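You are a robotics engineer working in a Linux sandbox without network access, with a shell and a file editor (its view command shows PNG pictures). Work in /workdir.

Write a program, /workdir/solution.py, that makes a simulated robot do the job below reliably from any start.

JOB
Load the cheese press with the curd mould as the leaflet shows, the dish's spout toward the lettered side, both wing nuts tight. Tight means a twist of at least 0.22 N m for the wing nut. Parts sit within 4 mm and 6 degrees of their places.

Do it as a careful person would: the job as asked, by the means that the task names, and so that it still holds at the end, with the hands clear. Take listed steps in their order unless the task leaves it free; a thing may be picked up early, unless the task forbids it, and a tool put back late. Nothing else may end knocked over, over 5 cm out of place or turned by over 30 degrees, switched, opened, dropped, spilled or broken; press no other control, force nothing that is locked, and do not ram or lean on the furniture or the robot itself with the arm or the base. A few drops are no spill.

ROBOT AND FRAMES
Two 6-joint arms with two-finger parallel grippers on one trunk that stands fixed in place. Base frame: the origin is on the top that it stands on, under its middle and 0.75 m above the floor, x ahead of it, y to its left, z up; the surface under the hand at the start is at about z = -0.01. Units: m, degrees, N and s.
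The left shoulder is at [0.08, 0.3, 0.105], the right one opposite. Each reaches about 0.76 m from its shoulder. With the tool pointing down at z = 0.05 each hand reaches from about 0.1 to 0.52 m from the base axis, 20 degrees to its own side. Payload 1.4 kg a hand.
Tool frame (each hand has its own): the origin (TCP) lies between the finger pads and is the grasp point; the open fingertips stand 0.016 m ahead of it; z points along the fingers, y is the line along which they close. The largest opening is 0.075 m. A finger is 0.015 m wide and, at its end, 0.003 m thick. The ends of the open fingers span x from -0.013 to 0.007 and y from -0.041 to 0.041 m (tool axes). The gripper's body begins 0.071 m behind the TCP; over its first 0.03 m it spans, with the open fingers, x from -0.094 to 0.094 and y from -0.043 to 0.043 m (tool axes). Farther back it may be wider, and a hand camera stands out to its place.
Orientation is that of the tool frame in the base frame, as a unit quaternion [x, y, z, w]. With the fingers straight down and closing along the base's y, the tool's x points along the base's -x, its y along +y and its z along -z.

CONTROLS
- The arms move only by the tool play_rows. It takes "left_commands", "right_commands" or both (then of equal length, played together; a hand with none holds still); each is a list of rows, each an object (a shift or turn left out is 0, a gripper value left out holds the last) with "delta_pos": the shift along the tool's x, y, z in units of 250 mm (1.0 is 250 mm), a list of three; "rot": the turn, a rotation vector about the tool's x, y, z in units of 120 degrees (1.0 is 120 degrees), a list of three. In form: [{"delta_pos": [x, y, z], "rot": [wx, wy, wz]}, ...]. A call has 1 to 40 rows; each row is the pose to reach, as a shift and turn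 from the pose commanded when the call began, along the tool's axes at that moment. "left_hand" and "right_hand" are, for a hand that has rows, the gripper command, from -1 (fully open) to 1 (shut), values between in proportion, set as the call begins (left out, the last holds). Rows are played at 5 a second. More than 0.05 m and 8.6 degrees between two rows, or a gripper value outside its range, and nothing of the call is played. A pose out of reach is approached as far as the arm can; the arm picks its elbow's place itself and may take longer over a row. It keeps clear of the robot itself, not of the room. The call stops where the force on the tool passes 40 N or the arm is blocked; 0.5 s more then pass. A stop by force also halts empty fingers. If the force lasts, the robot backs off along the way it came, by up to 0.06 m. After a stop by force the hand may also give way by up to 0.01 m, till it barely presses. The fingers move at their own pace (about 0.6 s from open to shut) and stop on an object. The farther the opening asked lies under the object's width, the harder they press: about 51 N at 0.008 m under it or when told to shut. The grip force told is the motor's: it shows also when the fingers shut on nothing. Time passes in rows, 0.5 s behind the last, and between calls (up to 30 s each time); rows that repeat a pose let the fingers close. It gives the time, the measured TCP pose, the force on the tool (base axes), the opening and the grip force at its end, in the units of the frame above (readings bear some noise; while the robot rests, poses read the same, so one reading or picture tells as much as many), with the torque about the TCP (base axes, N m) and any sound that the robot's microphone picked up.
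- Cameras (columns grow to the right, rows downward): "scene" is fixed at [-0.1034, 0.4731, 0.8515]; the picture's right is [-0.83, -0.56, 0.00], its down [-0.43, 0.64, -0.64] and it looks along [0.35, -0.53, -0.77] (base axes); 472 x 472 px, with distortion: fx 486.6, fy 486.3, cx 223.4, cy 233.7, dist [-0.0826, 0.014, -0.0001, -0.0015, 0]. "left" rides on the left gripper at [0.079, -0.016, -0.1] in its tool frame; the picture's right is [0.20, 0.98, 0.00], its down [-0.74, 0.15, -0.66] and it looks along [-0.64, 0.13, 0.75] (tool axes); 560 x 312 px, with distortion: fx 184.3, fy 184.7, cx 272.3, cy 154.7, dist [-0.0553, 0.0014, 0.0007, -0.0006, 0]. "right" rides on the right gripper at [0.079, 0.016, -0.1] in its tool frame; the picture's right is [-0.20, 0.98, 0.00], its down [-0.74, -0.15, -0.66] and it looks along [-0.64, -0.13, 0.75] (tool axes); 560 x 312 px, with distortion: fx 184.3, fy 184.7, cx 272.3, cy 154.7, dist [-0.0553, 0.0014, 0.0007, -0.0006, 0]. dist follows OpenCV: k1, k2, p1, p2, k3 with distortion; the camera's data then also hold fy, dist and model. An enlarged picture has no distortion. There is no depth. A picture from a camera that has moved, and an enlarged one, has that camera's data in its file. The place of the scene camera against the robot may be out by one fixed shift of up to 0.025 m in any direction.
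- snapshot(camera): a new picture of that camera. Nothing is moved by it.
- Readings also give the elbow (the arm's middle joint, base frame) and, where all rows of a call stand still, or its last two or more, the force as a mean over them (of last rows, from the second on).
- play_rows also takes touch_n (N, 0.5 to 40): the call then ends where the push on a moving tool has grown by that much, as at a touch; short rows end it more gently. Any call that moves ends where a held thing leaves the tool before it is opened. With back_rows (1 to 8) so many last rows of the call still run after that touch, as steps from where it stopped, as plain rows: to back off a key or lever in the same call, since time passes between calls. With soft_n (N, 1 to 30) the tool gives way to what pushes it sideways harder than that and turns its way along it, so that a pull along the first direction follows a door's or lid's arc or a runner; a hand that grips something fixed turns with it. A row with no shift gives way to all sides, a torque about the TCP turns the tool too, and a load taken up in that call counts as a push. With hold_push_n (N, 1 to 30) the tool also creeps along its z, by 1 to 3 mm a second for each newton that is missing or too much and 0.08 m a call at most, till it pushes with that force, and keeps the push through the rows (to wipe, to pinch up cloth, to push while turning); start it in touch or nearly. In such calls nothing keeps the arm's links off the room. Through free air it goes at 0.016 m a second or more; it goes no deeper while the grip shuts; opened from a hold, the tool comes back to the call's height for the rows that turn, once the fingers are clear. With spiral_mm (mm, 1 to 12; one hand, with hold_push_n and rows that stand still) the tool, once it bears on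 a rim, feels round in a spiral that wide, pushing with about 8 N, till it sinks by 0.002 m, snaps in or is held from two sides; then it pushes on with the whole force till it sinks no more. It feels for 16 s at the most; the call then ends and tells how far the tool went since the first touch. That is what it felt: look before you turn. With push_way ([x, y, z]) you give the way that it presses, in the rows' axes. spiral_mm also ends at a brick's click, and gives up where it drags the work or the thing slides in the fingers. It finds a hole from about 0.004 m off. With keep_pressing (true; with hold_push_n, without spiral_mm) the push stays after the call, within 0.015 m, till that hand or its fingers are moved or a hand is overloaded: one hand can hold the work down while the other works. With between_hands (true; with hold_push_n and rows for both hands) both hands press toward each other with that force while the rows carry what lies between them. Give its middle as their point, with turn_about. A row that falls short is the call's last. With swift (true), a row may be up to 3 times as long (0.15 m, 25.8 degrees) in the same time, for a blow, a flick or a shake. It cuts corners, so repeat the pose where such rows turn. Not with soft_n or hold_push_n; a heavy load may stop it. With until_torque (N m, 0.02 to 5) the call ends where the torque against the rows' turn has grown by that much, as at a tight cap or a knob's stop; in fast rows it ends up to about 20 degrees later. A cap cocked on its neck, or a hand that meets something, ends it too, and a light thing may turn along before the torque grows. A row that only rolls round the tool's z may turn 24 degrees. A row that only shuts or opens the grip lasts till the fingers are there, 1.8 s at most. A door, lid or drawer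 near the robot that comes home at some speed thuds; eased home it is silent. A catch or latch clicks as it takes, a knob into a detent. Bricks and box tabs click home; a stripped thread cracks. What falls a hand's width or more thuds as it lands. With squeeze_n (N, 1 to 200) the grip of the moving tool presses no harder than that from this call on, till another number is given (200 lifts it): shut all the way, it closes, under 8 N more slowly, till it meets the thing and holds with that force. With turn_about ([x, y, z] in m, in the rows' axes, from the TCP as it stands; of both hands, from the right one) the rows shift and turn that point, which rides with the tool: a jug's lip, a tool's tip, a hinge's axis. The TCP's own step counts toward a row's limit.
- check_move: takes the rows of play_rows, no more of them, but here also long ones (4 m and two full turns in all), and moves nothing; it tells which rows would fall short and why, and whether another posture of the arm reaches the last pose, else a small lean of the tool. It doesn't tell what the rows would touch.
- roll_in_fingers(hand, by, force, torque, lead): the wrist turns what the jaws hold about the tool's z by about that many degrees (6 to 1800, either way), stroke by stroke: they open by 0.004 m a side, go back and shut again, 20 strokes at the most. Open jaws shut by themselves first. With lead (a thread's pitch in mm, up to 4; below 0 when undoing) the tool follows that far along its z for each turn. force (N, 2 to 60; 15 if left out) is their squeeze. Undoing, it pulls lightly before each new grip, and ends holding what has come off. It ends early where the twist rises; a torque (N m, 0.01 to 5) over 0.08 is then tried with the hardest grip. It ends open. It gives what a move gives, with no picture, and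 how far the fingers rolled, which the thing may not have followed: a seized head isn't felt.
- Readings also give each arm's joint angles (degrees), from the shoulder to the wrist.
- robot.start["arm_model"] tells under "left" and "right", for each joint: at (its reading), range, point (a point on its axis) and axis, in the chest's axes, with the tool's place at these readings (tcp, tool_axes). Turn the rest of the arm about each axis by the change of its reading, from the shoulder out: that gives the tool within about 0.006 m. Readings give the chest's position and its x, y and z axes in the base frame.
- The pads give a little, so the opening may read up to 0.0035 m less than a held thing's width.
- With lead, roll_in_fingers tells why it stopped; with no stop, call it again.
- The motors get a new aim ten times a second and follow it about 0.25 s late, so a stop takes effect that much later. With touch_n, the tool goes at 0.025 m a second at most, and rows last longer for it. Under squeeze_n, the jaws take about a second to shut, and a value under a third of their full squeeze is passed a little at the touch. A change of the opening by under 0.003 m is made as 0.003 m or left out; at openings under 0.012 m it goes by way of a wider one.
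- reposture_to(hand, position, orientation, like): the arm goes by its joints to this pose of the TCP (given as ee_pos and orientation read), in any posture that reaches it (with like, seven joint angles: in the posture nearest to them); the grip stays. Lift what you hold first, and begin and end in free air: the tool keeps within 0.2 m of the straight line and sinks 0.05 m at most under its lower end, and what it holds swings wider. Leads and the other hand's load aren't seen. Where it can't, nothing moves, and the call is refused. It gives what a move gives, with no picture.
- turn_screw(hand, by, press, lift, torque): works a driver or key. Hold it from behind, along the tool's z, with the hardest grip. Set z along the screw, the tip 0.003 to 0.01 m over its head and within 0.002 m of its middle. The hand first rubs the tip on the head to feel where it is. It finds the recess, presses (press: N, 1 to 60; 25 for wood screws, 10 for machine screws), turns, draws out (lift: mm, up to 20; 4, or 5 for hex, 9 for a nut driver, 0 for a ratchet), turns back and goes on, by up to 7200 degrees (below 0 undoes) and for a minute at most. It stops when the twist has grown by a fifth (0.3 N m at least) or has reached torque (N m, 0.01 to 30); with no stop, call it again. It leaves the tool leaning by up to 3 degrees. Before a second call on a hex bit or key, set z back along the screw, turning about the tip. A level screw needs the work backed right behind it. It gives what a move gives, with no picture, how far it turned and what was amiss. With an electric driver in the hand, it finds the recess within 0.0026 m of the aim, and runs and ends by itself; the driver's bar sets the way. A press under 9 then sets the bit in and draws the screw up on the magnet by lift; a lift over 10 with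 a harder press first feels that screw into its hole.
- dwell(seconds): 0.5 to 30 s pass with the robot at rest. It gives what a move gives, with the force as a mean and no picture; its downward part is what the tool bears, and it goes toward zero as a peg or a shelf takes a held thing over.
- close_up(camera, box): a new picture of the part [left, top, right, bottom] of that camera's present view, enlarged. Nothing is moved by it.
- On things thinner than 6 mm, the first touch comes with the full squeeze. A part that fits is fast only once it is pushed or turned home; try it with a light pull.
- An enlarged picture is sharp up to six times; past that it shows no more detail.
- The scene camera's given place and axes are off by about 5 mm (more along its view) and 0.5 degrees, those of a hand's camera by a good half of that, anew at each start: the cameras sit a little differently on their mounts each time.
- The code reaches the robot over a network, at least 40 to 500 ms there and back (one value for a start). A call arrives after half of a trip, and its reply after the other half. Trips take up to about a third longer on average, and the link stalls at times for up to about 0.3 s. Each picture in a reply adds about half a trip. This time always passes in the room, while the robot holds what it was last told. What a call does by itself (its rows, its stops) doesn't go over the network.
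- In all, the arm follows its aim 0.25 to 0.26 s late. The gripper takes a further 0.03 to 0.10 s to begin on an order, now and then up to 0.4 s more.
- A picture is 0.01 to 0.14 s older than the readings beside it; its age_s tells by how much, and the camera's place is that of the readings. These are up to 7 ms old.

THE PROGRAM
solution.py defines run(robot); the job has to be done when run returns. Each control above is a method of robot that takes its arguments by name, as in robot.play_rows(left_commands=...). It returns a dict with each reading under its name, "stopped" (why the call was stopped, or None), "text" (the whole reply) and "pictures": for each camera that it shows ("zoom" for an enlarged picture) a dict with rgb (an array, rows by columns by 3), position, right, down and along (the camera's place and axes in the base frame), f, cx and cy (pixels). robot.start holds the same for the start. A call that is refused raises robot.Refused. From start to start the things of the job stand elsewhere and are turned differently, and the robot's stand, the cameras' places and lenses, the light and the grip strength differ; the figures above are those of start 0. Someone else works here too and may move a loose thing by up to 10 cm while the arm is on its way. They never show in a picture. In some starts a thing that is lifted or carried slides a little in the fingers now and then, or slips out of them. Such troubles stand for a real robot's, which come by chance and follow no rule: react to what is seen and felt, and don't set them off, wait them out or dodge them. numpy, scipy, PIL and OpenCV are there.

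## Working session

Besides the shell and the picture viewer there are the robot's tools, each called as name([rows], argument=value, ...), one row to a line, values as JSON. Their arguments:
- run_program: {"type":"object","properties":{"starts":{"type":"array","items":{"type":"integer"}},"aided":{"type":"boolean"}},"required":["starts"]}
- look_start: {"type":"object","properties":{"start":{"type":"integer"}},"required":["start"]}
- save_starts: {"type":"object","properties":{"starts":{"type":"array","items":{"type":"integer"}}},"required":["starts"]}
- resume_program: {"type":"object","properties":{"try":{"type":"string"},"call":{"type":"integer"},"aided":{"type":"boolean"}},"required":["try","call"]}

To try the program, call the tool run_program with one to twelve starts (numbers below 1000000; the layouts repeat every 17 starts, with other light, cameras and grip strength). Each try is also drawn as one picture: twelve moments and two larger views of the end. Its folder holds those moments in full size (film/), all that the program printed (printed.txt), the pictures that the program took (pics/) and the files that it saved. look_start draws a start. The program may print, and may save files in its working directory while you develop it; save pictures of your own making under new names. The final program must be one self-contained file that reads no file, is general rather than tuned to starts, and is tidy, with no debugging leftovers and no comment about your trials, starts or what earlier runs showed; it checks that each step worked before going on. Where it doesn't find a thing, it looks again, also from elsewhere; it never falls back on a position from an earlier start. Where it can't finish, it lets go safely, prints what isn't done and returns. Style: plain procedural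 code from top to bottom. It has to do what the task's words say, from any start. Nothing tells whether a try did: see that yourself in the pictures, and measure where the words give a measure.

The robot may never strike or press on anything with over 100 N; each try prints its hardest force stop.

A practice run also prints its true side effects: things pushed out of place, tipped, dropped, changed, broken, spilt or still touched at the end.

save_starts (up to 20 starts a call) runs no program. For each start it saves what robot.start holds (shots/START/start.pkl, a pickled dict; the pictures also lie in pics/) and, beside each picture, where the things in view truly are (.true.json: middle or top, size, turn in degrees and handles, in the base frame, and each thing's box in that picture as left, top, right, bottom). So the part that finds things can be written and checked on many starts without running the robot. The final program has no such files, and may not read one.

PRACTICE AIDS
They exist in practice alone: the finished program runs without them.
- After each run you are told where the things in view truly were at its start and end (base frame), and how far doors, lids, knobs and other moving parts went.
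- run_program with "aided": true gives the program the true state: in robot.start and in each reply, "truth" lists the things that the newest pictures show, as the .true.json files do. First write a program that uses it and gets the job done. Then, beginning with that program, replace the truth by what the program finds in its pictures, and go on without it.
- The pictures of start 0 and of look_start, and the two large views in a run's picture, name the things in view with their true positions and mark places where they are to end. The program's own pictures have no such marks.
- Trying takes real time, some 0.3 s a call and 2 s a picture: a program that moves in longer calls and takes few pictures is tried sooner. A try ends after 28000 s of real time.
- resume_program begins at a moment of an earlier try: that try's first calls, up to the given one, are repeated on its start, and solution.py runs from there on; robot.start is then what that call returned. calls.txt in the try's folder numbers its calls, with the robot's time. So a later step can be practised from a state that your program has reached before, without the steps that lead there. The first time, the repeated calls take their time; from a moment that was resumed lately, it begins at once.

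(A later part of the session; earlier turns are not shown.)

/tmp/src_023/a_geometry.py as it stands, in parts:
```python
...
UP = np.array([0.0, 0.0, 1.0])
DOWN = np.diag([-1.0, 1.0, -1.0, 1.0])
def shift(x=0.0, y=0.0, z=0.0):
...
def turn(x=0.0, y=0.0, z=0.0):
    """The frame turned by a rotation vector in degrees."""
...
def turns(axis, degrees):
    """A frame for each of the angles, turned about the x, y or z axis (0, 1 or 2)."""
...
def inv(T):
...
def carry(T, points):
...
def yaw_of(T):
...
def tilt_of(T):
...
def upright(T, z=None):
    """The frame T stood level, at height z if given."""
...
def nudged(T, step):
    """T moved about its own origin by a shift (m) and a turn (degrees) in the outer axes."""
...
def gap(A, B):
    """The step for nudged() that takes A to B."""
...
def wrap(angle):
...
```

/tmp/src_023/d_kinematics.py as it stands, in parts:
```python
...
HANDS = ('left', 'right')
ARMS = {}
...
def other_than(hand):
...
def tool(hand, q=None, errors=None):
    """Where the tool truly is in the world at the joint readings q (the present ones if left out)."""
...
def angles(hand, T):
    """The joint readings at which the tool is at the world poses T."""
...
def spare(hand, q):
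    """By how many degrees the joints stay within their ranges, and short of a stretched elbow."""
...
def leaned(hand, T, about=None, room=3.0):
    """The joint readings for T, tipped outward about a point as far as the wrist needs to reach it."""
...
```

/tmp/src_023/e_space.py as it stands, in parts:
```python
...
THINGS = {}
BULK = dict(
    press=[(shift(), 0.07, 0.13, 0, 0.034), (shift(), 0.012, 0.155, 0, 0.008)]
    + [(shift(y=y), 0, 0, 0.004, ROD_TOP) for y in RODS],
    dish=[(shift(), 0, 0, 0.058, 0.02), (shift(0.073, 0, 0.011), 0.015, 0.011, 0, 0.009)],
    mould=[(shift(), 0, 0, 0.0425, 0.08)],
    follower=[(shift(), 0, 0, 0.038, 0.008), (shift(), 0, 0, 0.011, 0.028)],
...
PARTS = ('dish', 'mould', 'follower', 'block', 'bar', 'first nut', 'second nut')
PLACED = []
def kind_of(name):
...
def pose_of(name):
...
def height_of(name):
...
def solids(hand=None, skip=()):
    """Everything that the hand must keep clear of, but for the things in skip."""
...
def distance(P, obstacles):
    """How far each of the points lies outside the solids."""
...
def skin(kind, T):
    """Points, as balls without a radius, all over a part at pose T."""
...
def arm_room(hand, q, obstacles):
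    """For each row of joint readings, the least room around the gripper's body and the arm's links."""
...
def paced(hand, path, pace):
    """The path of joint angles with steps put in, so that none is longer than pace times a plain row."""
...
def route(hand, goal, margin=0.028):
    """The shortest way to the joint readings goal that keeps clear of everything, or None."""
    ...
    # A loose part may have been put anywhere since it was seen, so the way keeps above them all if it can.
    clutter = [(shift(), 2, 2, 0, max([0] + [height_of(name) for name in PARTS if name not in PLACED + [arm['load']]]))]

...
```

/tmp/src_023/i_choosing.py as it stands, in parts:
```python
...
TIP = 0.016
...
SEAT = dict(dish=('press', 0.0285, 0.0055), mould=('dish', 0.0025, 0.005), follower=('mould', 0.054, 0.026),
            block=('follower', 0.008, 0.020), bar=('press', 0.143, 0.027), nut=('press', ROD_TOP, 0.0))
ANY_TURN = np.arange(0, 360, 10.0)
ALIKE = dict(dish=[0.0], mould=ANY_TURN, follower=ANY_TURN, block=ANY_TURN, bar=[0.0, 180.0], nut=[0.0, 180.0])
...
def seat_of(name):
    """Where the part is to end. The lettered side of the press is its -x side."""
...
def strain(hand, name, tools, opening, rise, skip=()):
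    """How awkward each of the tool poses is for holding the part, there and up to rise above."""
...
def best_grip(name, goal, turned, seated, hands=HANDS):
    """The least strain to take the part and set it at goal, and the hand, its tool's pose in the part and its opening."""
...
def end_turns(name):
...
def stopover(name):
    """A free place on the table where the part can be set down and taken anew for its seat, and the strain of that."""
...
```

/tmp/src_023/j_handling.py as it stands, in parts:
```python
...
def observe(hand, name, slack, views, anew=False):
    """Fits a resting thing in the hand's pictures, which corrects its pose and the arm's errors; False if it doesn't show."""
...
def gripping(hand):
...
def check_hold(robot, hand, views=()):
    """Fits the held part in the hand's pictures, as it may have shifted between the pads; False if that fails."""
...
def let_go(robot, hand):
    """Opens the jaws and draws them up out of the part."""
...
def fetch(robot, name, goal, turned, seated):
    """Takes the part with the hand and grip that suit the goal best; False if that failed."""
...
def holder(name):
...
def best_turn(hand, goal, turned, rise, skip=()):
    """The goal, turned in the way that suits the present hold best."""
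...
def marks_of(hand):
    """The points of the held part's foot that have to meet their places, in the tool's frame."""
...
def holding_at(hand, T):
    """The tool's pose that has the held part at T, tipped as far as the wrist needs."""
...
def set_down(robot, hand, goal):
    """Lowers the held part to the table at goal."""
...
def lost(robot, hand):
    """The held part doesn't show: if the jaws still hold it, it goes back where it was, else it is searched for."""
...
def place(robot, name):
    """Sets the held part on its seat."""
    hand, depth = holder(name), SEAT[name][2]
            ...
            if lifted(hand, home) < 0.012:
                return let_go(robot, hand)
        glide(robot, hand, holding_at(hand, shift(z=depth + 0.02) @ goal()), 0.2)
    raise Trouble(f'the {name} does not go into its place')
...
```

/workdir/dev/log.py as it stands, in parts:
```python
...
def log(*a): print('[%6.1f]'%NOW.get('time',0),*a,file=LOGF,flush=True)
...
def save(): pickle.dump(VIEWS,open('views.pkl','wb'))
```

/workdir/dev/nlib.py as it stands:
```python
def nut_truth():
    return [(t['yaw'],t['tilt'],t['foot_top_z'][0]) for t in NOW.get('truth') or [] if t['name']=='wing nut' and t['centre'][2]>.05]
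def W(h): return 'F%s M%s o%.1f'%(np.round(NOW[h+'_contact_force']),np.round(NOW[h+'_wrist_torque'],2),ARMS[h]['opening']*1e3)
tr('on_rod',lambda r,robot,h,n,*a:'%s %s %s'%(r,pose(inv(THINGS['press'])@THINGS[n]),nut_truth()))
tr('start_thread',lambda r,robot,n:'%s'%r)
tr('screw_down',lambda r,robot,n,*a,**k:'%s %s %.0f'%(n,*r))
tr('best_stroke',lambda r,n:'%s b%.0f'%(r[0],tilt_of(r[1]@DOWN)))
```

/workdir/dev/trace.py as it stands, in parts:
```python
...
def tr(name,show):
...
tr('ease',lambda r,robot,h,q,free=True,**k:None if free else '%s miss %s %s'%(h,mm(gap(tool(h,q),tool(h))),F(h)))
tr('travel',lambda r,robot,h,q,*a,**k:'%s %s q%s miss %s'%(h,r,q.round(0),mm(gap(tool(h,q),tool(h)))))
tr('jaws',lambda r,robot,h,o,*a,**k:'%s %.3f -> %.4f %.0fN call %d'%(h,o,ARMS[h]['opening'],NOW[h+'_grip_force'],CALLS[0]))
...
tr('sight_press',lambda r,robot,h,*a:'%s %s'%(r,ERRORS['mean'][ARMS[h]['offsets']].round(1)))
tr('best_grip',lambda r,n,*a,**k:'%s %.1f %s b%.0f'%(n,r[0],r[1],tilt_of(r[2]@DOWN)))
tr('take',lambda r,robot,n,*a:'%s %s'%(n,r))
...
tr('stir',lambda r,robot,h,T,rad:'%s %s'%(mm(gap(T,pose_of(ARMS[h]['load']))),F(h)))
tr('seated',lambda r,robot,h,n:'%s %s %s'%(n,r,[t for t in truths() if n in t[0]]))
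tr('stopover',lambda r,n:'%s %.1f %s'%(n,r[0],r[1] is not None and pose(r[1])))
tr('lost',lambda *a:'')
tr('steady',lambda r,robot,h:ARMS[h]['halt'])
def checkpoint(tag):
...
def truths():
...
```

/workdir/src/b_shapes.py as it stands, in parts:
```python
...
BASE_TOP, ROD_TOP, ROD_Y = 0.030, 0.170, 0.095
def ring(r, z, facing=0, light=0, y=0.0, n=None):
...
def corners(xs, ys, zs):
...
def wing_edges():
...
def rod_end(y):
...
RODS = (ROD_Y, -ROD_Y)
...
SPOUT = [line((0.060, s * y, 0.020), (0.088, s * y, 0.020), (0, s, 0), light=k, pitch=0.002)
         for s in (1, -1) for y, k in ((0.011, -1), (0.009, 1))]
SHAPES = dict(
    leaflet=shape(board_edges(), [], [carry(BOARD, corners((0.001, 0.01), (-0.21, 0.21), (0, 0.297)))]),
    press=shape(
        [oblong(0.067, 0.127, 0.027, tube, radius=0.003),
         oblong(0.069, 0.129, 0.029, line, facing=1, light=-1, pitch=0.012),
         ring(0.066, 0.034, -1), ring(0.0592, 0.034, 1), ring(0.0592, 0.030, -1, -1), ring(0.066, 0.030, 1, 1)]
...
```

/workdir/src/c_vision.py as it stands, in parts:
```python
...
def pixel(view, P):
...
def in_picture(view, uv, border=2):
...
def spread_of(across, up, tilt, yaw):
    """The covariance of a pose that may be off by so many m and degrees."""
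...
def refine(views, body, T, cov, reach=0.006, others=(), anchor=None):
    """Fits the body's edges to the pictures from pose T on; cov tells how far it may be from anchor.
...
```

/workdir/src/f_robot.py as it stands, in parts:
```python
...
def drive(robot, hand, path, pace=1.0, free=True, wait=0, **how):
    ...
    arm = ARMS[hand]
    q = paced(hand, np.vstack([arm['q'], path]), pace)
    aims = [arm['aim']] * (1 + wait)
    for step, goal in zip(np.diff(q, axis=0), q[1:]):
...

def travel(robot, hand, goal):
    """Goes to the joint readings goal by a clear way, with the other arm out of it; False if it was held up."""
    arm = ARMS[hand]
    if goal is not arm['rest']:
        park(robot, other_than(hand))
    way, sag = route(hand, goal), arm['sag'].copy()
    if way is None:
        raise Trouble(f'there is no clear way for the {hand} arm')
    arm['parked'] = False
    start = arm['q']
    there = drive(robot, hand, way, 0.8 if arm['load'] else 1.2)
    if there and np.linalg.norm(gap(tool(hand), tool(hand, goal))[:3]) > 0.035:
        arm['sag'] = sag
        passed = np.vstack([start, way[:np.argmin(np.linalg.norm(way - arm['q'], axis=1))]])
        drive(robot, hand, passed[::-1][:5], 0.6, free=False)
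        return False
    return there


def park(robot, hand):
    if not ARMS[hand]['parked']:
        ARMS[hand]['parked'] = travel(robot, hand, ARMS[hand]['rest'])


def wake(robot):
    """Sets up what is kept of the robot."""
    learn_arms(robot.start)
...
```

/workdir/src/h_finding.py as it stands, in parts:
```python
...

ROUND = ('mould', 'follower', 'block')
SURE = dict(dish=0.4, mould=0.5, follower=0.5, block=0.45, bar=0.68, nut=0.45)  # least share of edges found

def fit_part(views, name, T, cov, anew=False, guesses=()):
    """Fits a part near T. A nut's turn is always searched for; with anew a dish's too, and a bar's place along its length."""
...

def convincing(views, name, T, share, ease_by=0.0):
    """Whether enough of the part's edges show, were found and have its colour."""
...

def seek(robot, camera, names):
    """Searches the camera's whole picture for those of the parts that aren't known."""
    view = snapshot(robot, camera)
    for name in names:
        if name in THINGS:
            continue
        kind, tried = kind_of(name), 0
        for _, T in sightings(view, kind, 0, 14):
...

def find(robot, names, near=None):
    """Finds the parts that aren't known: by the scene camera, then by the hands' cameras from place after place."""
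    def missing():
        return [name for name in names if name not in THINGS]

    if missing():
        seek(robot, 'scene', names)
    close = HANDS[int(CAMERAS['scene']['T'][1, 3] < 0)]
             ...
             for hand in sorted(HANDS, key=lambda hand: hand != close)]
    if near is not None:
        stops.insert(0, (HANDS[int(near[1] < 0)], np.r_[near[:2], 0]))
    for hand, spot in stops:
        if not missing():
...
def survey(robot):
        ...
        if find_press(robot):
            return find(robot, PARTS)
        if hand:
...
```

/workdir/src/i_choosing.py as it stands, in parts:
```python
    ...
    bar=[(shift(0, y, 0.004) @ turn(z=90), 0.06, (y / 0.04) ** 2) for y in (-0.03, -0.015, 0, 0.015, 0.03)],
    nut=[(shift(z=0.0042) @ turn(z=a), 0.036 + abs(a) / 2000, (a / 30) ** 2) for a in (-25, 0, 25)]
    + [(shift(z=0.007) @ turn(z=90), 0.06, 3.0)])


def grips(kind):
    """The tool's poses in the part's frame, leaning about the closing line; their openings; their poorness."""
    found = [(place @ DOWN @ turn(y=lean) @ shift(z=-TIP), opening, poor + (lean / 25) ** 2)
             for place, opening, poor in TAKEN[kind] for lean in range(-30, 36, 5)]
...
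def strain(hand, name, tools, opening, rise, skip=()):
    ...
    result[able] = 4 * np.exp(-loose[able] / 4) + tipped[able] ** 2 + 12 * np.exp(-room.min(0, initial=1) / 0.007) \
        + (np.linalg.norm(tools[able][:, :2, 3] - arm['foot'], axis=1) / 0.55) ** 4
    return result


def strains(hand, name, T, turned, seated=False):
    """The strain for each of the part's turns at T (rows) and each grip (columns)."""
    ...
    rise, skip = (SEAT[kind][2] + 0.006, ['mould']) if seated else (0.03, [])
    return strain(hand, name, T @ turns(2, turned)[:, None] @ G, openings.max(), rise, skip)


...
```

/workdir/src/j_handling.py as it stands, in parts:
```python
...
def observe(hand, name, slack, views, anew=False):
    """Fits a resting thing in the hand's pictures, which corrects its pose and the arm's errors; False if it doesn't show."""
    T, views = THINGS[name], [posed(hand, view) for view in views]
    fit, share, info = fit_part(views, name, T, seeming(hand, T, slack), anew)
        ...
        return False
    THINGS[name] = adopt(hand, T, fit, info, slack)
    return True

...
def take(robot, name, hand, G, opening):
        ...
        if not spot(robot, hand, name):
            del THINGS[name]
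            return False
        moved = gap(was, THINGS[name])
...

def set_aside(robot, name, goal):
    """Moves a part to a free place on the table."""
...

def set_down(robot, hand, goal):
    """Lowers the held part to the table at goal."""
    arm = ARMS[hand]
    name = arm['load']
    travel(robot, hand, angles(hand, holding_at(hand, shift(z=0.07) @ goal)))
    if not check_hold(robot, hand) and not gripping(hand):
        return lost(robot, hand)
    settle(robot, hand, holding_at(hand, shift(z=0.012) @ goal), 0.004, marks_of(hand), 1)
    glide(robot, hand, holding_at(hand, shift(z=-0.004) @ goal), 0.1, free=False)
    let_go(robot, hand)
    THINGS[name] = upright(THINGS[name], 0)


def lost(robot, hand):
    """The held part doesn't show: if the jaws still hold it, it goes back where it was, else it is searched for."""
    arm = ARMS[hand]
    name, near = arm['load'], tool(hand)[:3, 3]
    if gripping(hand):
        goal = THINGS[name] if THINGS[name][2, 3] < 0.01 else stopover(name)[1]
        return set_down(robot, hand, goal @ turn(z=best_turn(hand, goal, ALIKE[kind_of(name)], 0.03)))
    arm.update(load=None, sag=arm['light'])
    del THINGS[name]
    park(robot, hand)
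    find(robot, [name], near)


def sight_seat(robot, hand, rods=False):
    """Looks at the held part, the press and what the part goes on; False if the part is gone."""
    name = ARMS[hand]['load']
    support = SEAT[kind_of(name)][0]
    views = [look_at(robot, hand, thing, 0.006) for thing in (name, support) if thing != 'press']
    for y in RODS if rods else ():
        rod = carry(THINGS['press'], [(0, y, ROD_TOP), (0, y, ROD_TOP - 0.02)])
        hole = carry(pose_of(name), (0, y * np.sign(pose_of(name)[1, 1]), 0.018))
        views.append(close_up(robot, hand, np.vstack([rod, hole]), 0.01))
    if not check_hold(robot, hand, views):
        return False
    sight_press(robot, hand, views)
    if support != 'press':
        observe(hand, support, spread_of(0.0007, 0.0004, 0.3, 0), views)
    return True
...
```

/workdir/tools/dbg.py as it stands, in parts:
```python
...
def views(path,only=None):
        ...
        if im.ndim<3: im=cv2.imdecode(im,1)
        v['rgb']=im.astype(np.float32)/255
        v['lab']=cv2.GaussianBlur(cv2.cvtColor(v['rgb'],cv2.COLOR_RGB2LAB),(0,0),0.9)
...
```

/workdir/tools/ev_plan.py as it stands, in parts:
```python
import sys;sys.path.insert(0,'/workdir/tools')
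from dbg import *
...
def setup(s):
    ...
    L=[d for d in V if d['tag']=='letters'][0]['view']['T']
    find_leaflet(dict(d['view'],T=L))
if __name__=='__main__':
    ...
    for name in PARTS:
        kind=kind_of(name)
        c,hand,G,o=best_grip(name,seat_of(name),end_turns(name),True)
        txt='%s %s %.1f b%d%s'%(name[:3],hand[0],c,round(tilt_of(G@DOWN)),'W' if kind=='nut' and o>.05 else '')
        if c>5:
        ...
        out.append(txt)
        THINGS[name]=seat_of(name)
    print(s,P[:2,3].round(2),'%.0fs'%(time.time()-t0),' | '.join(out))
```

```bash
cd /workdir && cat > /tmp/p.py <<'E'
import sys;sys.path.insert(0,'/workdir/tools')
from sub import *
cut('src/h_finding.py','def fit_part','def convincing','''def spout_shows(views, T):
    spout = dict(SHAPES['dish'], edges=np.vstack(SPOUT))
    return max(agreement(view, spout, T, hiders('dish')) for view in views) > 0.3


def fit_part(views, name, T, cov, anew=False, guesses=()):
    """Fits a part near T. A nut's wings and a dish's spout are searched for all round; with anew, a bar's ends along it."""
    kind, others = kind_of(name), hiders(name)
    body = SHAPES[kind]
    turned = dict(nut=range(0, 180, 15), bar=(-3, 0, 3)).get(kind, (0,)) if anew else (0,)
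    fit = best_fit(views, body, T, cov, others, turned, [*guesses] + [T @ turn(z=a) for a in (12, -12) if kind == 'nut'])
    if kind == 'nut':
        telling, steps = np.vstack(wing_edges()), turns(2, np.arange(-90, 90, 4.0))
    elif kind == 'dish' and not spout_shows(views, fit[0]):
        telling, steps = np.vstack(SPOUT), turns(2, np.arange(0, 360, 1.5))
    elif kind == 'bar' and anew:
        telling, steps = body['edges'][np.abs(body['edges'][:, 3]) > 0.5], [shift(y=y) for y in np.arange(-0.1, 0.1, 0.0015)]
    else:
        return fit
    step = max(steps, key=lambda step: agreement(views[0], dict(body, edges=telling), fit[0] @ step, others))
    other = refine(views, body, fit[0] @ step, cov, 0.003, others, T @ step)
    return other if (spout_shows(views, other[0]) if kind == 'dish' else other[1] > fit[1]) else fit


''')
sub('src/f_robot.py',
("""    q = paced(hand, np.vstack([arm['q'], path]), pace)
""","""    if spare(hand, np.array(path)).min() < min(spare(hand, arm['q']), 0) - 3:
        raise Trouble(f'the {hand} arm cannot reach so far')
    q = paced(hand, np.vstack([arm['q'], path]), pace)
"""))
cut('src/f_robot.py','def travel','def wake','''def travel(robot, hand, goal):
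    """Goes to the joint readings goal by a clear way, with the other arm out of it, and backs off if it is held up."""
    arm = ARMS[hand]
    if goal is not arm['rest']:
        park(robot, other_than(hand))
    way, sag, start = route(hand, goal), arm['sag'].copy(), arm['q']
    if way is None:
        arm['shunned'].append(goal)
        raise Trouble(f'there is no clear way for the {hand} arm')
    arm['parked'] = False
    if not drive(robot, hand, way, 0.8 if arm['load'] else 1.2):
        raise Trouble(f'the {hand} arm was stopped')
    if np.linalg.norm(gap(tool(hand), tool(hand, goal))[:3]) > 0.035:
        arm['sag'] = sag
        passed = np.vstack([start, way[:np.argmin(np.linalg.norm(way - arm['q'], axis=1))]])
        drive(robot, hand, passed[::-1][:5], 0.6, free=False)
        raise Trouble(f'the {hand} arm was held up')
    arm['parked'] = goal is arm['rest']


def park(robot, hand):
    if not ARMS[hand]['parked']:
        travel(robot, hand, ARMS[hand]['rest'])


''')
sub('src/i_choosing.py',
("""    nut=[(shift(z=0.0042) @ turn(z=a), 0.036 + abs(a) / 2000, (a / 30) ** 2) for a in (-25, 0, 25)]
    + [(shift(z=0.007) @ turn(z=90), 0.06, 3.0)])""","""    nut=[(shift(z=0.004) @ turn(z=a), 0.036 + abs(a) / 2000, (a / 15) ** 2) for a in (-12, 0, 12)]
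    + [(shift(z=0.007) @ turn(z=90), 0.06, 3.0)])"""),
("place @ DOWN @ turn(y=lean) @ shift(z=-TIP), opening","place @ leaning(lean), opening"),
("def grips(kind):",'''def leaning(degrees):
    """The tool over its fingertips, leaning about the closing line where the pads bear."""
    return shift(z=0.005) @ DOWN @ turns(1, degrees) @ shift(z=0.005 - TIP)


def grips(kind):'''),
("/ 0.55) ** 4\n    return result","/ 0.55) ** 4 \\\n        + sum(4 * np.exp(-(np.abs(q[0] - bad).max(1) / 12) ** 2) for bad in arm['shunned'])\n    return result"),
("""    return strain(hand, name, T @ turns(2, turned)[:, None] @ G, openings.max(), rise, skip)
""","""    found = strain(hand, name, T @ turns(2, turned)[:, None] @ G, openings.max(), rise, skip)
    return over_swing(found, 40) if kind == 'nut' and seated else found
"""),
("def strains(",'''def over_swing(found, half):
    """From the strains at ANY_TURN (rows), the worst in a swing by half to either side of each."""
    return np.max([np.roll(found, k, 0) for k in range(-half // 10, half // 10 + 1)], 0)


def strains('''))

sub('src/j_handling.py',
("T, views = THINGS[name], [posed(hand, view) for view in views]","T, views = THINGS[name], [past_hand(hand, view) for view in views]"),
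("    THINGS[name] = adopt(hand, T, fit, info, slack)\n","    turned = gap(T, fit)[5]\n    THINGS[name] = adopt(hand, nudged(T, np.r_[np.zeros(5), turned * (abs(turned) > 10)]), fit, info, slack)\n"))
cut('src/j_handling.py','def set_down',None,'''def set_down(robot, hand, goal):
    """Lowers the held part to the table at goal."""
    name = ARMS[hand]['load']
    goal = goal @ turn(z=best_turn(hand, goal, ALIKE[kind_of(name)], 0.03))
    travel(robot, hand, angles(hand, holding_at(hand, shift(z=0.07) @ goal)))
    check_hold(robot, hand)
    settle(robot, hand, holding_at(hand, shift(z=0.012) @ goal), 0.004, marks_of(hand), 1)
    if not gripping(hand):
        raise Trouble(f'the {name} has slipped out')
    glide(robot, hand, holding_at(hand, shift(z=-0.004) @ goal), 0.1, free=False)
    let_go(robot, hand)
    THINGS[name] = upright(THINGS[name], 0)


def rods_for(name):
    return RODS if name == 'bar' else [y for y, nut in zip(RODS, PARTS[5:]) if nut == name]


def in_sight(hand, T, points):
    """The share of the points that the hand's camera would see past the held part with the tool at T."""
    arm = ARMS[hand]
    view = dict(CAMERAS[hand], T=T @ arm['mount'])
    cover = [(fingers(arm['opening'])[1], T), (SHAPES[kind_of(arm['load'])], T @ arm['hold'])]
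    return np.mean(in_picture(view, pixel(view, points), 10) & ~covered(cover, view['T'][:3, 3], points))


def lookout(hand, over):
    """Joint readings that hold the part at over, or beside it if it would hide the knob or rods that it goes on."""
    name = ARMS[hand]['load']
    rings = [ring(0.008, ROD_TOP, y=y) for y in rods_for(name)] + [ring(0.014, 0.113)] * (name == 'block')
    if not rings:
        return angles(hand, holding_at(hand, over))
    points = carry(THINGS['press'], np.vstack(rings)[:, :3])
    steps = corners(np.arange(-5, 6) * 0.014, np.arange(-3, 4) * 0.02, [0])
    q = np.array([angles(hand, holding_at(hand, over @ shift(*step))) for step in steps])
    able = (spare(hand, q) > 2) & (arm_room(hand, q, solids(skip=[name])) > 0.015)
    seen = np.array([in_sight(hand, T, points) for T in tool(hand, q)])
    return q[np.argmax(able * (1 + seen) - 3 * np.linalg.norm(steps, axis=1))]


def sight_seat(robot, hand):
    """Looks at the held part, the press and what the part goes on."""
    name = ARMS[hand]['load']
    support = SEAT[kind_of(name)][0]
    views = [look_at(robot, hand, thing, 0.006) for thing in (name, support) if thing != 'press']
    for y in rods_for(name):
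        rod = carry(THINGS['press'], rod_end(y)[:, :3])
        if in_sight(hand, tool(hand), rod) > 0.1:
            views.append(close_up(robot, hand, rod, 0.012))
    if not check_hold(robot, hand, views):
        raise Trouble(f'the {name} has slipped')
    sight_press(robot, hand, views)
    if support != 'press':
        observe(hand, support, spread_of(0.0007, 0.0004, 0.3, 0), views)


def lifted(hand, seat):
    """How high the held part's foot still is above its seat."""
    return carry(tool(hand), marks_of(hand))[:, 2].max() - seat[2, 3]


def lower(robot, hand, seat, height):
    """Eases the held part toward so high above its seat, and gives how high it then is."""
    ease(robot, hand, angles(hand, holding_at(hand, shift(z=height) @ seat)), free=False)
    return lifted(hand, seat)


def stir(robot, hand, seat, radius):
    """Rubs the held part lightly round its seat's mouth in a spiral, out one way and in the other, so that it drops in."""
    name = ARMS[hand]['load']
    T = upright(seat, pose_of(name)[2, 3] - 0.004)
    out = np.linspace(0.001, radius, int(radius / 0.00017))
    size, a = np.r_[out, out[::-1], 0], np.r_[out, out[::-1] + 0.0006, 0] * 2 * np.pi / 0.0012
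    swing = np.degrees(size / ROD_Y) * 0.7 * np.sin(0.62 * a) * (name == 'bar')
    path = [angles(hand, holding_at(hand, nudged(T, np.r_[r * np.cos(b), r * np.sin(b), 0, 0, 0, w])))
            for r, b, w in zip(size, a, swing)]
    drive(robot, hand, path, free=False)


def line_up(robot, hand, turned, hover):
    """Brings the held part to hover just over its seat's mouth, turned by so much; gives the seat as last seen."""
    name = ARMS[hand]['load']
    depth = SEAT[kind_of(name)][2]

    def over(height):
        return shift(z=depth + height) @ seat_of(name) @ turn(z=turned)

    travel(robot, hand, lookout(hand, over(0.03)))
    sight_seat(robot, hand)
    if name in ('block', 'bar'):
        glide(robot, hand, tool(hand, lookout(hand, over(0.022))))
        sight_seat(robot, hand)
        glide(robot, hand, holding_at(hand, over(0.022)))
    settle(robot, hand, holding_at(hand, over(0.013)), 0.002, marks_of(hand), 2)
    for look in range(5):
        sight_seat(robot, hand)
        T = holding_at(hand, over(hover))
        miss = carry(tool(hand), marks_of(hand)) - carry(T, marks_of(hand))
        if np.linalg.norm(miss * (1, 1, 0.3), axis=1).max() < 0.0008 + 0.0002 * look:
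            break
        if settle(robot, hand, T, 0.0008, marks_of(hand), 3) > 0.006:
            raise Trouble(f'the {name} cannot be brought over its place')
    return over(-depth)


def sink(robot, hand, seat, depth):
    """Lowers the held part into its seat's mouth, rubbing it about if it catches; False if it stays out."""
    lower(robot, hand, seat, depth - 0.007)
    for radius in (0.003, 0.005, None):
        if depth > 0.01 and depth - 0.009 < lifted(hand, seat) < depth:
            lower(robot, hand, seat, depth - 0.013)
        if lifted(hand, seat) < depth - (0.009 if depth > 0.01 else 0.003):
            return True
        if radius:
            stir(robot, hand, seat, radius)
    return False


def place(robot, name):
    """Sets the held part on its seat; False if it then doesn't sit right."""
    hand, depth = holder(name), SEAT[name][2]
    for _ in range(4):
        seat = line_up(robot, hand, best_turn(hand, seat_of(name), end_turns(name), depth + 0.006, ['mould']), 0.003)
        if sink(robot, hand, seat, depth):
            home = shift(*np.clip(THINGS['press'][:2, 3] - seat[:2, 3], -0.0008, 0.0008)) @ seat
            if depth > 0.01:
                glide(robot, hand, holding_at(hand, shift(z=0.004) @ home), 0.15, free=False)
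                lower(robot, hand, home, -0.002)
            if lifted(hand, home) < 0.012:
                let_go(robot, hand)
                return seated(robot, hand, name)
        glide(robot, hand, holding_at(hand, shift(z=depth + 0.03) @ seat), 0.2)
    raise Trouble(f'the {name} does not go into its place')


def shows_seated(robot, hand, name):
    """Whether the hand's camera shows the part in its place."""
    seat = seat_of(name)
    seat = seat @ turn(z=min(ALIKE[name], key=lambda a: abs(wrap(yaw_of(inv(seat) @ THINGS[name]) - a))))
    views = [look_at(robot, hand, name)]
    sight_press(robot, hand, views)
    for guess in (upright(THINGS[name], seat[2, 3]), seat, THINGS[name]):
        THINGS[name] = guess
        if observe(hand, name, spread_of(0.002, 0.001, 0.8, 0 if name in ROUND else 2), views):
            off = gap(seat, THINGS[name])
            return (np.linalg.norm(THINGS[name][:2, 3] - THINGS['press'][:2, 3]) < 0.003 and off[2] < 0.0025
                    and np.linalg.norm(off[3:5]) < (1.5 if name == 'dish' else 2.5) and (name in ROUND or abs(off[5]) < 3)
                    and (name != 'dish' or spout_shows([posed(hand, views[0])], THINGS[name])))
    return False


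def seated(robot, hand, name):
    """Whether the part shows in its place, from where the hand is or else from elsewhere."""
    tried = [ARMS[hand]['q']]
    while not shows_seated(robot, hand, name):
        if len(tried) == 3 or not go_look(robot, hand, skin(name, seat_of(name))[:, :3], avoid=tried):
            return False
        tried.append(ARMS[hand]['q'])
    return True


def in_the_way(name):
    """A loose part that stands where this one has to go, or None."""
    body = skin(kind_of(name), seat_of(name))[:, :3]
    for other in PARTS:
        if other in THINGS and other not in PLACED + [name]:
            if distance(body, [(THINGS[other] @ frame, *sizes) for frame, *sizes in BULK[kind_of(other)]]).min() < 0.006:
                return other
    return None


def get(robot, name):
    """Takes the part in a grip that suits its seat, or first moves it or what is in its way; False if it isn't held yet."""
    moved = in_the_way(name) or name
    direct = best_grip(name, seat_of(name), end_turns(name), True)[0] if moved == name else np.inf
    strained, place_aside = stopover(moved) if direct > 5.5 else (np.inf, None)
    if strained + 2.5 >= direct:
        return fetch(robot, name, seat_of(name), end_turns(name), True)
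    if fetch(robot, moved, place_aside, ALIKE[kind_of(moved)], False):
        set_down(robot, holder(moved), place_aside)
    return False


def empty_hands(robot):
    """After a mishap: sets down what a hand still holds, and forgets the place of what it has lost."""
    for hand, arm in ARMS.items():
        name = arm['load']
        if name and gripping(hand):
            arm['shunned'].append(arm['q'])
            set_down(robot, hand, THINGS[name] if THINGS[name][2, 3] < 0.01 else stopover(name)[1])
        elif name:
            forget(name)
            arm.update(load=None, sag=arm['light'])
            park(robot, hand)


def bring(robot, name, put):
    """Takes the part and has put() set it in its place, over again until that has worked."""
    why = Trouble(f'the {name} does not sit right')
    for _ in range(12):
        try:
            empty_hands(robot)
            find(robot)
            if get(robot, name) and put(robot, name):
                return PLACED.append(name)
        except Trouble as trouble:
            why = trouble
    raise why
''')
cut('src/j_handling.py','def set_aside','def set_down','')
sub('src/j_handling.py',("            del THINGS[name]\n            return False","            forget(name)\n            return False"))
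sub('src/h_finding.py',
("def find(robot, names, near=None):",'''def forget(name):
    LAST_SEEN[name] = pose_of(name)[:3, 3] * (1, 1, 0)
    del THINGS[name]


def missing():
    return [name for name in PARTS if name not in THINGS]


def find(robot):'''),
("""    def missing():
        return [name for name in names if name not in THINGS]

""",""),
("seek(robot, 'scene', names)","seek(robot, 'scene')"),("seek(robot, camera, names)","seek(robot, camera)"),
("""    for name in names:
        if name in THINGS:
            continue
""","    for name in missing():\n"),("for those of the parts that aren't known","for the parts that aren't known"),
("""    if near is not None:
        stops.insert(0, (HANDS[int(near[1] < 0)], np.r_[near[:2], 0]))
    for hand, spot in stops:""","""    near = [LAST_SEEN[name] for name in missing() if name in LAST_SEEN]
    for hand, spot in [(HANDS[int(spot[1] < 0)], spot) for spot in near] + stops:"""),
("find(robot, PARTS)","find(robot)"),
("ROUND = (","LAST_SEEN = {}\nROUND = ("))
sub('src/e_space.py',("for name in PARTS if name not in PLACED + [arm['load']]","for name in PARTS if name not in PLACED + [arm['load']]"))
E
python3 /tmp/p.py; cat > src/k_screwing.py <<'E'


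# ---------------------------------------------------------------- the wing nuts

PITCH = 0.00125
BITE = 0.0016  # how far a nut drops over its rod's end before the thread takes
RUN_DOWN = 360 * (ROD_TOP - BITE - SEAT['bar'][1] - height_of('bar')) / PITCH  # degrees from there to the level bar
CLEAR_OF_WINGS = 0.06
ASKEW = 32  # degrees by which the wings may stand off the jaws' faces while these grip the hub
TIGHT = 0.55  # N m as read: twice the twist asked for, and the wrist's friction


def start_thread(robot, name):
    """Sets the held nut on its rod and turns it till a pull doesn't take it off; False if it then isn't seen there."""
    hand = holder(name)
    arm = ARMS[hand]
    for radius in (0.002, 0.004, 0.005, 0.006):
        found = strain(hand, name, seat_of(name) @ turns(2, ANY_TURN) @ inv(arm['hold']), arm['release'], 0.004)
        _, half, middle = min((worst - half / 10, half, middle) for half in (30, 40, 50)
                              for worst, middle in zip(over_swing(found, half), ANY_TURN))
        seat = line_up(robot, hand, middle + half, 0.005)
        lower(robot, hand, seat, -0.005)
        stir(robot, hand, seat, radius)
        pressed = upright(seat, pose_of(name)[2, 3] - 0.005)
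        swing = [pressed @ turn(z=-angle) for angle in range(0, 2 * half + 1, 5)]
        drive(robot, hand, [angles(hand, holding_at(hand, T)) for T in swing], free=False)
        down = lifted(hand, swing[-1])
        if lower(robot, hand, swing[-1], down + 0.011) < down + 0.004:
            lower(robot, hand, upright(pose_of(name)), 0)
            let_go(robot, hand)
            return reach_nut(robot, name) is not None
        glide(robot, hand, holding_at(hand, shift(z=0.03) @ swing[-1]))
    raise Trouble(f'the {name} does not take on its thread')


def on_rod(robot, hand, name, press_too=False):
    """Finds how the nut sits on its rod; False if it doesn't show there."""
    views = [look_at(robot, hand, name, 0.012)]
    if press_too:
        sight_press(robot, hand, views)
    for slack, anew in ((spread_of(0.0002, 0.0005, 0.3, 90), False), (spread_of(0.0005, 0.002, 0.3, 90), True)):
        height = np.clip(THINGS[name][2, 3], ROD_TOP - 0.015, ROD_TOP)
        THINGS[name] = shift(*seat_of(name)[:2, 3], height) @ turn(z=yaw_of(THINGS[name]))
        if observe(hand, name, slack, views, anew):
            return True
    return not press_too and on_rod(robot, hand, name, True)


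def best_stroke(name):
    """The hand that turns the nut most easily, its tool's lean, and the middle and half width of its strokes."""
    leans, choices = np.arange(-35, 36, 5.0), []
    tools = shift(*seat_of(name)[:2, 3], THINGS[name][2, 3] + 0.006) @ turns(2, ANY_TURN)[:, None] @ leaning(leans)
    for hand in HANDS:
        found = strain(hand, name, tools, CLEAR_OF_WINGS, 0.003, ['bar', 'press']) + (leans / 25) ** 2
        for half in (40, 50, 60):
            total = over_swing(found, half) - half / 5
            m, n = np.unravel_index(np.argmin(total), total.shape)
            choices.append((total[m, n], hand, leans[n], ANY_TURN[m], half))
    return min(choices)[1:]


def over_nut(name, stroke, angle, rise=0.0):
    """Joint readings with the jaws at the nut's hub or so high above, at that angle of the stroke."""
    hand, lean, middle, _ = stroke
    foot = THINGS[name][:3, 3]
    return leaned(hand, shift(*foot + (0.006 + rise) * UP) @ turn(z=middle + angle) @ leaning(lean), foot, 2.0)


def reach_nut(robot, name):
    """Takes the better hand over the nut and gives its stroke; None, and the nut forgotten, if it isn't on its rod."""
    bearings_taken(robot, best_stroke(name)[0])
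    stroke = best_stroke(name)
    hand = stroke[0]
    jaws(robot, hand, CLEAR_OF_WINGS)
    for angle in (0, 30, -30):
        travel(robot, hand, over_nut(name, stroke, angle, 0.035))
        if on_rod(robot, hand, name, True):
            return stroke
    forget(name)
    return None


def twist(hand):
    return NOW[hand + '_wrist_torque'][2]


def screw_down(robot, name, most):
    """Turns the nut by its hub, stroke by stroke, till it is tight or has gone so many degrees.

    Gives whether it is tight and how far it went. Once it is snug, it is turned in short steps.
    """
    stroke = reach_nut(robot, name)
    if stroke is None:
        raise Trouble(f'the {name} is not on its rod')
    hand, lean, middle, half = stroke

    def swung():
        return wrap(yaw_of(tool(hand) @ inv(leaning(lean))) - middle)

    def wings():
        return yaw_of(THINGS[name]) - middle

    def swing(to, rise=0.0):
        return [over_nut(name, stroke, angle, rise) for angle in np.linspace(swung(), to, int(abs(to - swung()) / 7.2) + 2)[1:]]

    turned, tight, snug, rise = 0.0, False, False, 0.03
    for _ in range(int(most / 50) + 5):
        were = wings()
        trailing = (were - half + ASKEW) % 180
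        first = half if trailing < 195 - 2 * half else half + trailing - 180
        drive(robot, hand, swing(first, rise), 1.45, wait=3, **jaws_at(hand, CLEAR_OF_WINGS))
        if rise:
            glide(robot, hand, tool(hand, over_nut(name, stroke, first)), 0.25)
        seen, rise = on_rod(robot, hand, name), 0.0
        slip = wrap(2 * (wings() - were)) / 2
        turned -= slip
        if not seen or turned > most - 10:
            break
        if abs(slip) > 15:
            continue
        settle(robot, hand, tool(hand, over_nut(name, stroke, first)), 0.0025, tries=2)
        before, last = swung(), max(-half, first - most + turned)
        if snug:
            jaws(robot, hand, 0)
        else:
            drive(robot, hand, swing(last, -0.001), 1.45, free=False, wait=5, until_torque=0.35, **jaws_at(hand, 0))
        for angle in np.arange(swung() - 4, last - 2, -4.0) if swung() > last + 8 else ():
            drive(robot, hand, [over_nut(name, stroke, angle, -0.001)], free=False)
            tight = twist(hand) > TIGHT
            log('## step %.1f %.1f'%(before-angle,before-swung()),W(hand))
            if tight or not gripping(hand):
                break
        snug = twist(hand) > 0.25
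        turned += before - swung()
        log('## stroke %.0f..%.0f d%.0f slip %.0f -> %.0f'%(before,swung(),wrap(2*(wings()-before))/2,slip,turned),W(hand))
        THINGS[name] = THINGS[name] @ shift(z=PITCH * (swung() - before) / 360) @ turn(z=swung() - before)
        if tight or turned > most - 10:
            break
    jaws(robot, hand, CLEAR_OF_WINGS)
    glide(robot, hand, shift(z=0.04) @ tool(hand))
    return tight, turned


def pair_nuts():
    """Gives each nut the rod that it is more easily brought to."""
    one, other = PARTS[5:]
    totals = []
    for _ in range(2):
        totals.append(sum(min(best_grip(name, seat_of(name), ANY_TURN, True)[0], 9) for name in (one, other)))
        THINGS[one], THINGS[other] = THINGS[other], THINGS[one]
    if totals[1] < totals[0]:
        THINGS[one], THINGS[other] = THINGS[other], THINGS[one]


def run_down(robot, name):
    """Turns the nut down to where the level bar's top is."""
    left = RUN_DOWN - 150
    for _ in range(4):
        tight, turned = screw_down(robot, name, left)
        left -= turned
        if left < (700 if tight else 30):
            return
    raise Trouble(f'the {name} does not run down its thread')


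def tighten(robot):
    """Tightens the nuts by turns till both are tight and neither goes much farther."""
    firm = 0
    for name in PARTS[:4:-1] * 4:
        tight, turned = screw_down(robot, name, 720)
        firm = (firm + 1 if turned < 45 else 1) * tight
        if firm == 3:
            return
    raise Trouble('the nuts do not get tight')
E
cat > dev/e8.py <<'E'
def run(robot):
    try:
        wake(robot);survey(robot)
        for name in PARTS[:5]:
            bring(robot,name,place)
            checkpoint(name)
        pair_nuts()
        for name in PARTS[5:]:
            bring(robot,name,start_thread)
            checkpoint(name+' on')
            run_down(robot,name)
            checkpoint(name)
        tighten(robot)
        log('ALL DONE')
        for hand in HANDS: park(robot,hand)
        snapshot(robot,'scene')
    except Exception: log(traceback.format_exc())
    save()
E
cat > /tmp/p.py <<'E'
import sys;sys.path.insert(0,'/workdir/tools')
from sub import *
sub('dev/trace.py',("tr('lost',lambda *a:'')","tr('forget',lambda r,n:n)\ntr('lookout',lambda r,h,T:'%s'%mm(gap(T,tool(h,r)@ARMS[h]['hold'])))\ndef _init(self,*a): log('TROUBLE',*a);Exception.__init__(self,*a)\nTrouble.__init__=_init"),
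("tr('seated',lambda r,robot,h,n:'%s %s %s'%(n,r,[t for t in truths() if n in t[0]]))","tr('shows_seated',lambda r,robot,h,n:'%s %s %s'%(n,r,[t for t in truths() if n in t[0]]))"),
("tr('travel',lambda r,robot,h,q,*a,**k:'%s %s q%s miss %s'%(h,r,","tr('travel',lambda r,robot,h,q,*a,**k:'%s q%s miss %s'%(h,"),
("'%s %.1f %s b%.0f'%(n,r[0],r[1],tilt_of(r[2]@DOWN))","'%s %.1f %s b%.0f o%.0f'%(n,r[0],r[1],np.degrees(np.arcsin(r[2][2,0])),r[3]*1e3)"))
sub('dev/nlib.py',("'%s b%.0f'%(r[0],tilt_of(r[1]@DOWN))","'%s b%.0f mid %.0f half %.0f'%r"))
sub('tools/ev_plan.py',("round(tilt_of(G@DOWN))","round(np.degrees(np.arcsin(G[2,0])))"),("        kind=kind_of(name)\n","        kind=kind_of(name)\n        if name==PARTS[5]: pair_nuts()\n"),("        THINGS[name]=seat_of(name)\n","        THINGS[name]=seat_of(name);PLACED.append(name)\n"),("find_leaflet(dict(d['view'],T=L))","find_leaflet(dict(d['view'],T=L,open=np.ones((1,1),np.float32),cover=[]))"))
sub('tools/dbg.py',("        v['rgb']=im.astype","        v.setdefault('open',np.ones((1,1),np.float32))\n        v['rgb']=im.astype"))
E
python3 /tmp/p.py; python3 tools/ev_plan.py
```

```text
0 [ 0.21 -0.01] 1s dis l 3.3 b0 | mou l 0.5 b-5 | fol r 0.4 b-10 | blo r 0.8 b-10 | bar r 1.9 b-15 | fir r 2.8 b-25 | sec r 1.8 b-20
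1 [0.33 0.26] 8s dis l 4.0 b15 | mou l 0.3 b-5 | fol l 0.6 b-10 | blo l 0.9 b-10 | bar l 7.5 b-20 [4.1 [0.15 0.  ]] | fir l 4.9 b-15 | sec l 155.7 b-30 [5.2 [0.15 0.06]]
2 [0.3 0.1] 4s dis l 3.5 b5 | mou l 0.5 b-5 | fol r 1.8 b-20 | blo r 1.6 b-20 | bar l 2.6 b-20 | fir l 11.3 b-30W [9.3 [0.27 0.36]] | sec r 2.2 b-25
3 [ 0.3  -0.28] 1s dis r 3.9 b-10 | mou r 0.4 b-5 | fol r 0.7 b-10 | blo r 0.7 b-10 | bar r 3.7 b-10 | fir r 3.2 b-20 | sec r 2.0 b-20
4 [ 0.32 -0.25] 1s dis r 3.4 b0 | mou r 0.3 b-5 | fol r 0.6 b-10 | blo r 0.6 b-10 | bar r 3.6 b5 | fir r 3.5 b-20 | sec r 2.2 b-20
5 [0.3 0.3] 8s dis l 3.2 b0 | mou l 0.4 b-5 | fol l 0.4 b-5 | blo l 0.5 b-10 | bar l 4.2 b-5 | fir l 45.0 b-5W [9.2 [0.15 0.48]] | sec l 9.9 b-30 [8.2 [0.15 0.  ]]
6 [ 0.29 -0.12] 1s dis r 3.7 b10 | mou l 1.1 b-15 | fol r 0.4 b-10 | blo r 0.7 b-10 | bar r 2.0 b-20 | fir r 2.8 b-20 | sec r 2.8 b-15
7 [ 0.3  -0.11] 1s dis l 3.5 b5 | mou r 0.3 b-5 | fol r 0.6 b-10 | blo r 1.1 b10 | bar r 2.9 b-20 | fir l 3.2 b-25 | sec r 3.5 b-10
8 [0.27 0.1 ] 4s dis l 3.6 b-15 | mou l 0.4 b5 | fol r 1.2 b-20 | blo l 0.9 b-10 | bar r 2.7 b-25 | fir l 8.2 b-30 [7.2 [0.27 0.36]] | sec r 2.1 b-20
9 [0.31 0.12] 1s dis l 3.3 b0 | mou l 0.5 b-5 | fol l 0.4 b-10 | blo r 2.1 b-25 | bar r 3.3 b-30 | fir l 3.5 b-15 | sec r 2.4 b-25
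10 [ 0.31 -0.04] 4s dis l 3.9 b-15 | mou l 1.2 b-10 | fol r 0.9 b10 | blo r 1.3 b15 | bar r 2.2 b-20 | fir l 12.8 b-15 [4.8 [ 0.15 -0.12]] | sec r 2.4 b-15
11 [0.3  0.02] 4s dis l 3.3 b0 | mou l 0.4 b5 | fol r 0.8 b-15 | blo r 1.3 b-15 | bar r 2.7 b-20 | fir l 6.0 b-15 [3.5 [ 0.15 -0.06]] | sec r 1.7 b-20
12 [0.3  0.06] 1s dis l 3.5 b0 | mou l 0.4 b5 | fol r 0.9 b-15 | blo r 1.9 b-20 | bar r 3.7 b-25 | fir l 3.6 b-30 | sec r 2.0 b-20
13 [0.31 0.04] 1s dis l 3.4 b0 | mou l 0.4 b0 | fol l 0.9 b-10 | blo r 1.4 b-15 | bar r 2.7 b-25 | fir l 2.6 b-20 | sec r 1.8 b-20
14 [0.31 0.04] 5s dis l 3.4 b0 | mou l 0.6 b-5 | fol l 2.0 b10 | blo r 1.2 b-15 | bar r 6.3 b-20 [2.7 [ 0.27 -0.36]] | fir l 2.6 b-20 | sec r 2.0 b-20
15 [0.31 0.08] 1s dis l 3.3 b0 | mou l 0.6 b0 | fol r 1.8 b-20 | blo l 1.2 b-15 | bar r 3.0 b-25 | fir l 2.2 b-20 | sec r 2.4 b-25
16 [0.31 0.04] 4s dis l 3.9 b-15 | mou l 1.0 b10 | fol r 1.1 b-15 | blo l 0.9 b-15 | bar r 3.0 b-25 | fir l 5.8 b-25W [5.9 [0.27 0.3 ]] | sec r 2.8 b-20
```

```bash
cd /workdir && cat > /tmp/p.py <<'E'
import sys;sys.path.insert(0,'/workdir/tools')
from sub import *
cut('src/j_handling.py','def bring',None,'''def bring(robot, name, put, check):
    """Takes the part and has put() set it in its place, over again until check() finds it there."""
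    why = Trouble(f'the {name} does not sit right')
    for _ in range(12):
        try:
            empty_hands(robot)
            find(robot)
            if np.linalg.norm(gap(seat_of(name), THINGS[name])[:3]) < 0.015 and check(robot, name):
                return PLACED.append(name)
            if name in THINGS and get(robot, name):
                put(robot, name)
        except Trouble as trouble:
            why = trouble
    raise why
''')
sub('src/j_handling.py',
("""                let_go(robot, hand)
                return seated(robot, hand, name)
""","                return let_go(robot, hand)\n"),("Sets the held part on its seat; False if it then doesn't sit right.","Sets the held part on its seat."),
('''def seated(robot, hand, name):
    """Whether the part shows in its place, from where the hand is or else from elsewhere."""
''','''def seated(robot, name):
    """Whether the part shows in its place, from where the hand at work is or else from elsewhere."""
    hand = min(HANDS, key=lambda hand: (ARMS[hand]['parked'], np.linalg.norm(ARMS[hand]['foot'] - THINGS['press'][:2, 3])))
'''))
sub('src/k_screwing.py',("""            let_go(robot, hand)
            return reach_nut(robot, name) is not None
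""","            return let_go(robot, hand)\n"),("take it off; False if it then isn't seen there.","take it off."))
sub('dev/e8.py',('name,place)','name,place,seated)'),('name,start_thread)','name,start_thread,reach_nut)'))
E
python3 /tmp/p.py; tools/build.sh dev/log.py dev/trace.py dev/nlib.py dev/e8.py; python3 -m pyflakes solution.py 2>&1 | head; python3 -c "exec(open('solution.py').read())"; rm -f log.txt
```

```text
python3.13: No module named pyflakes
```

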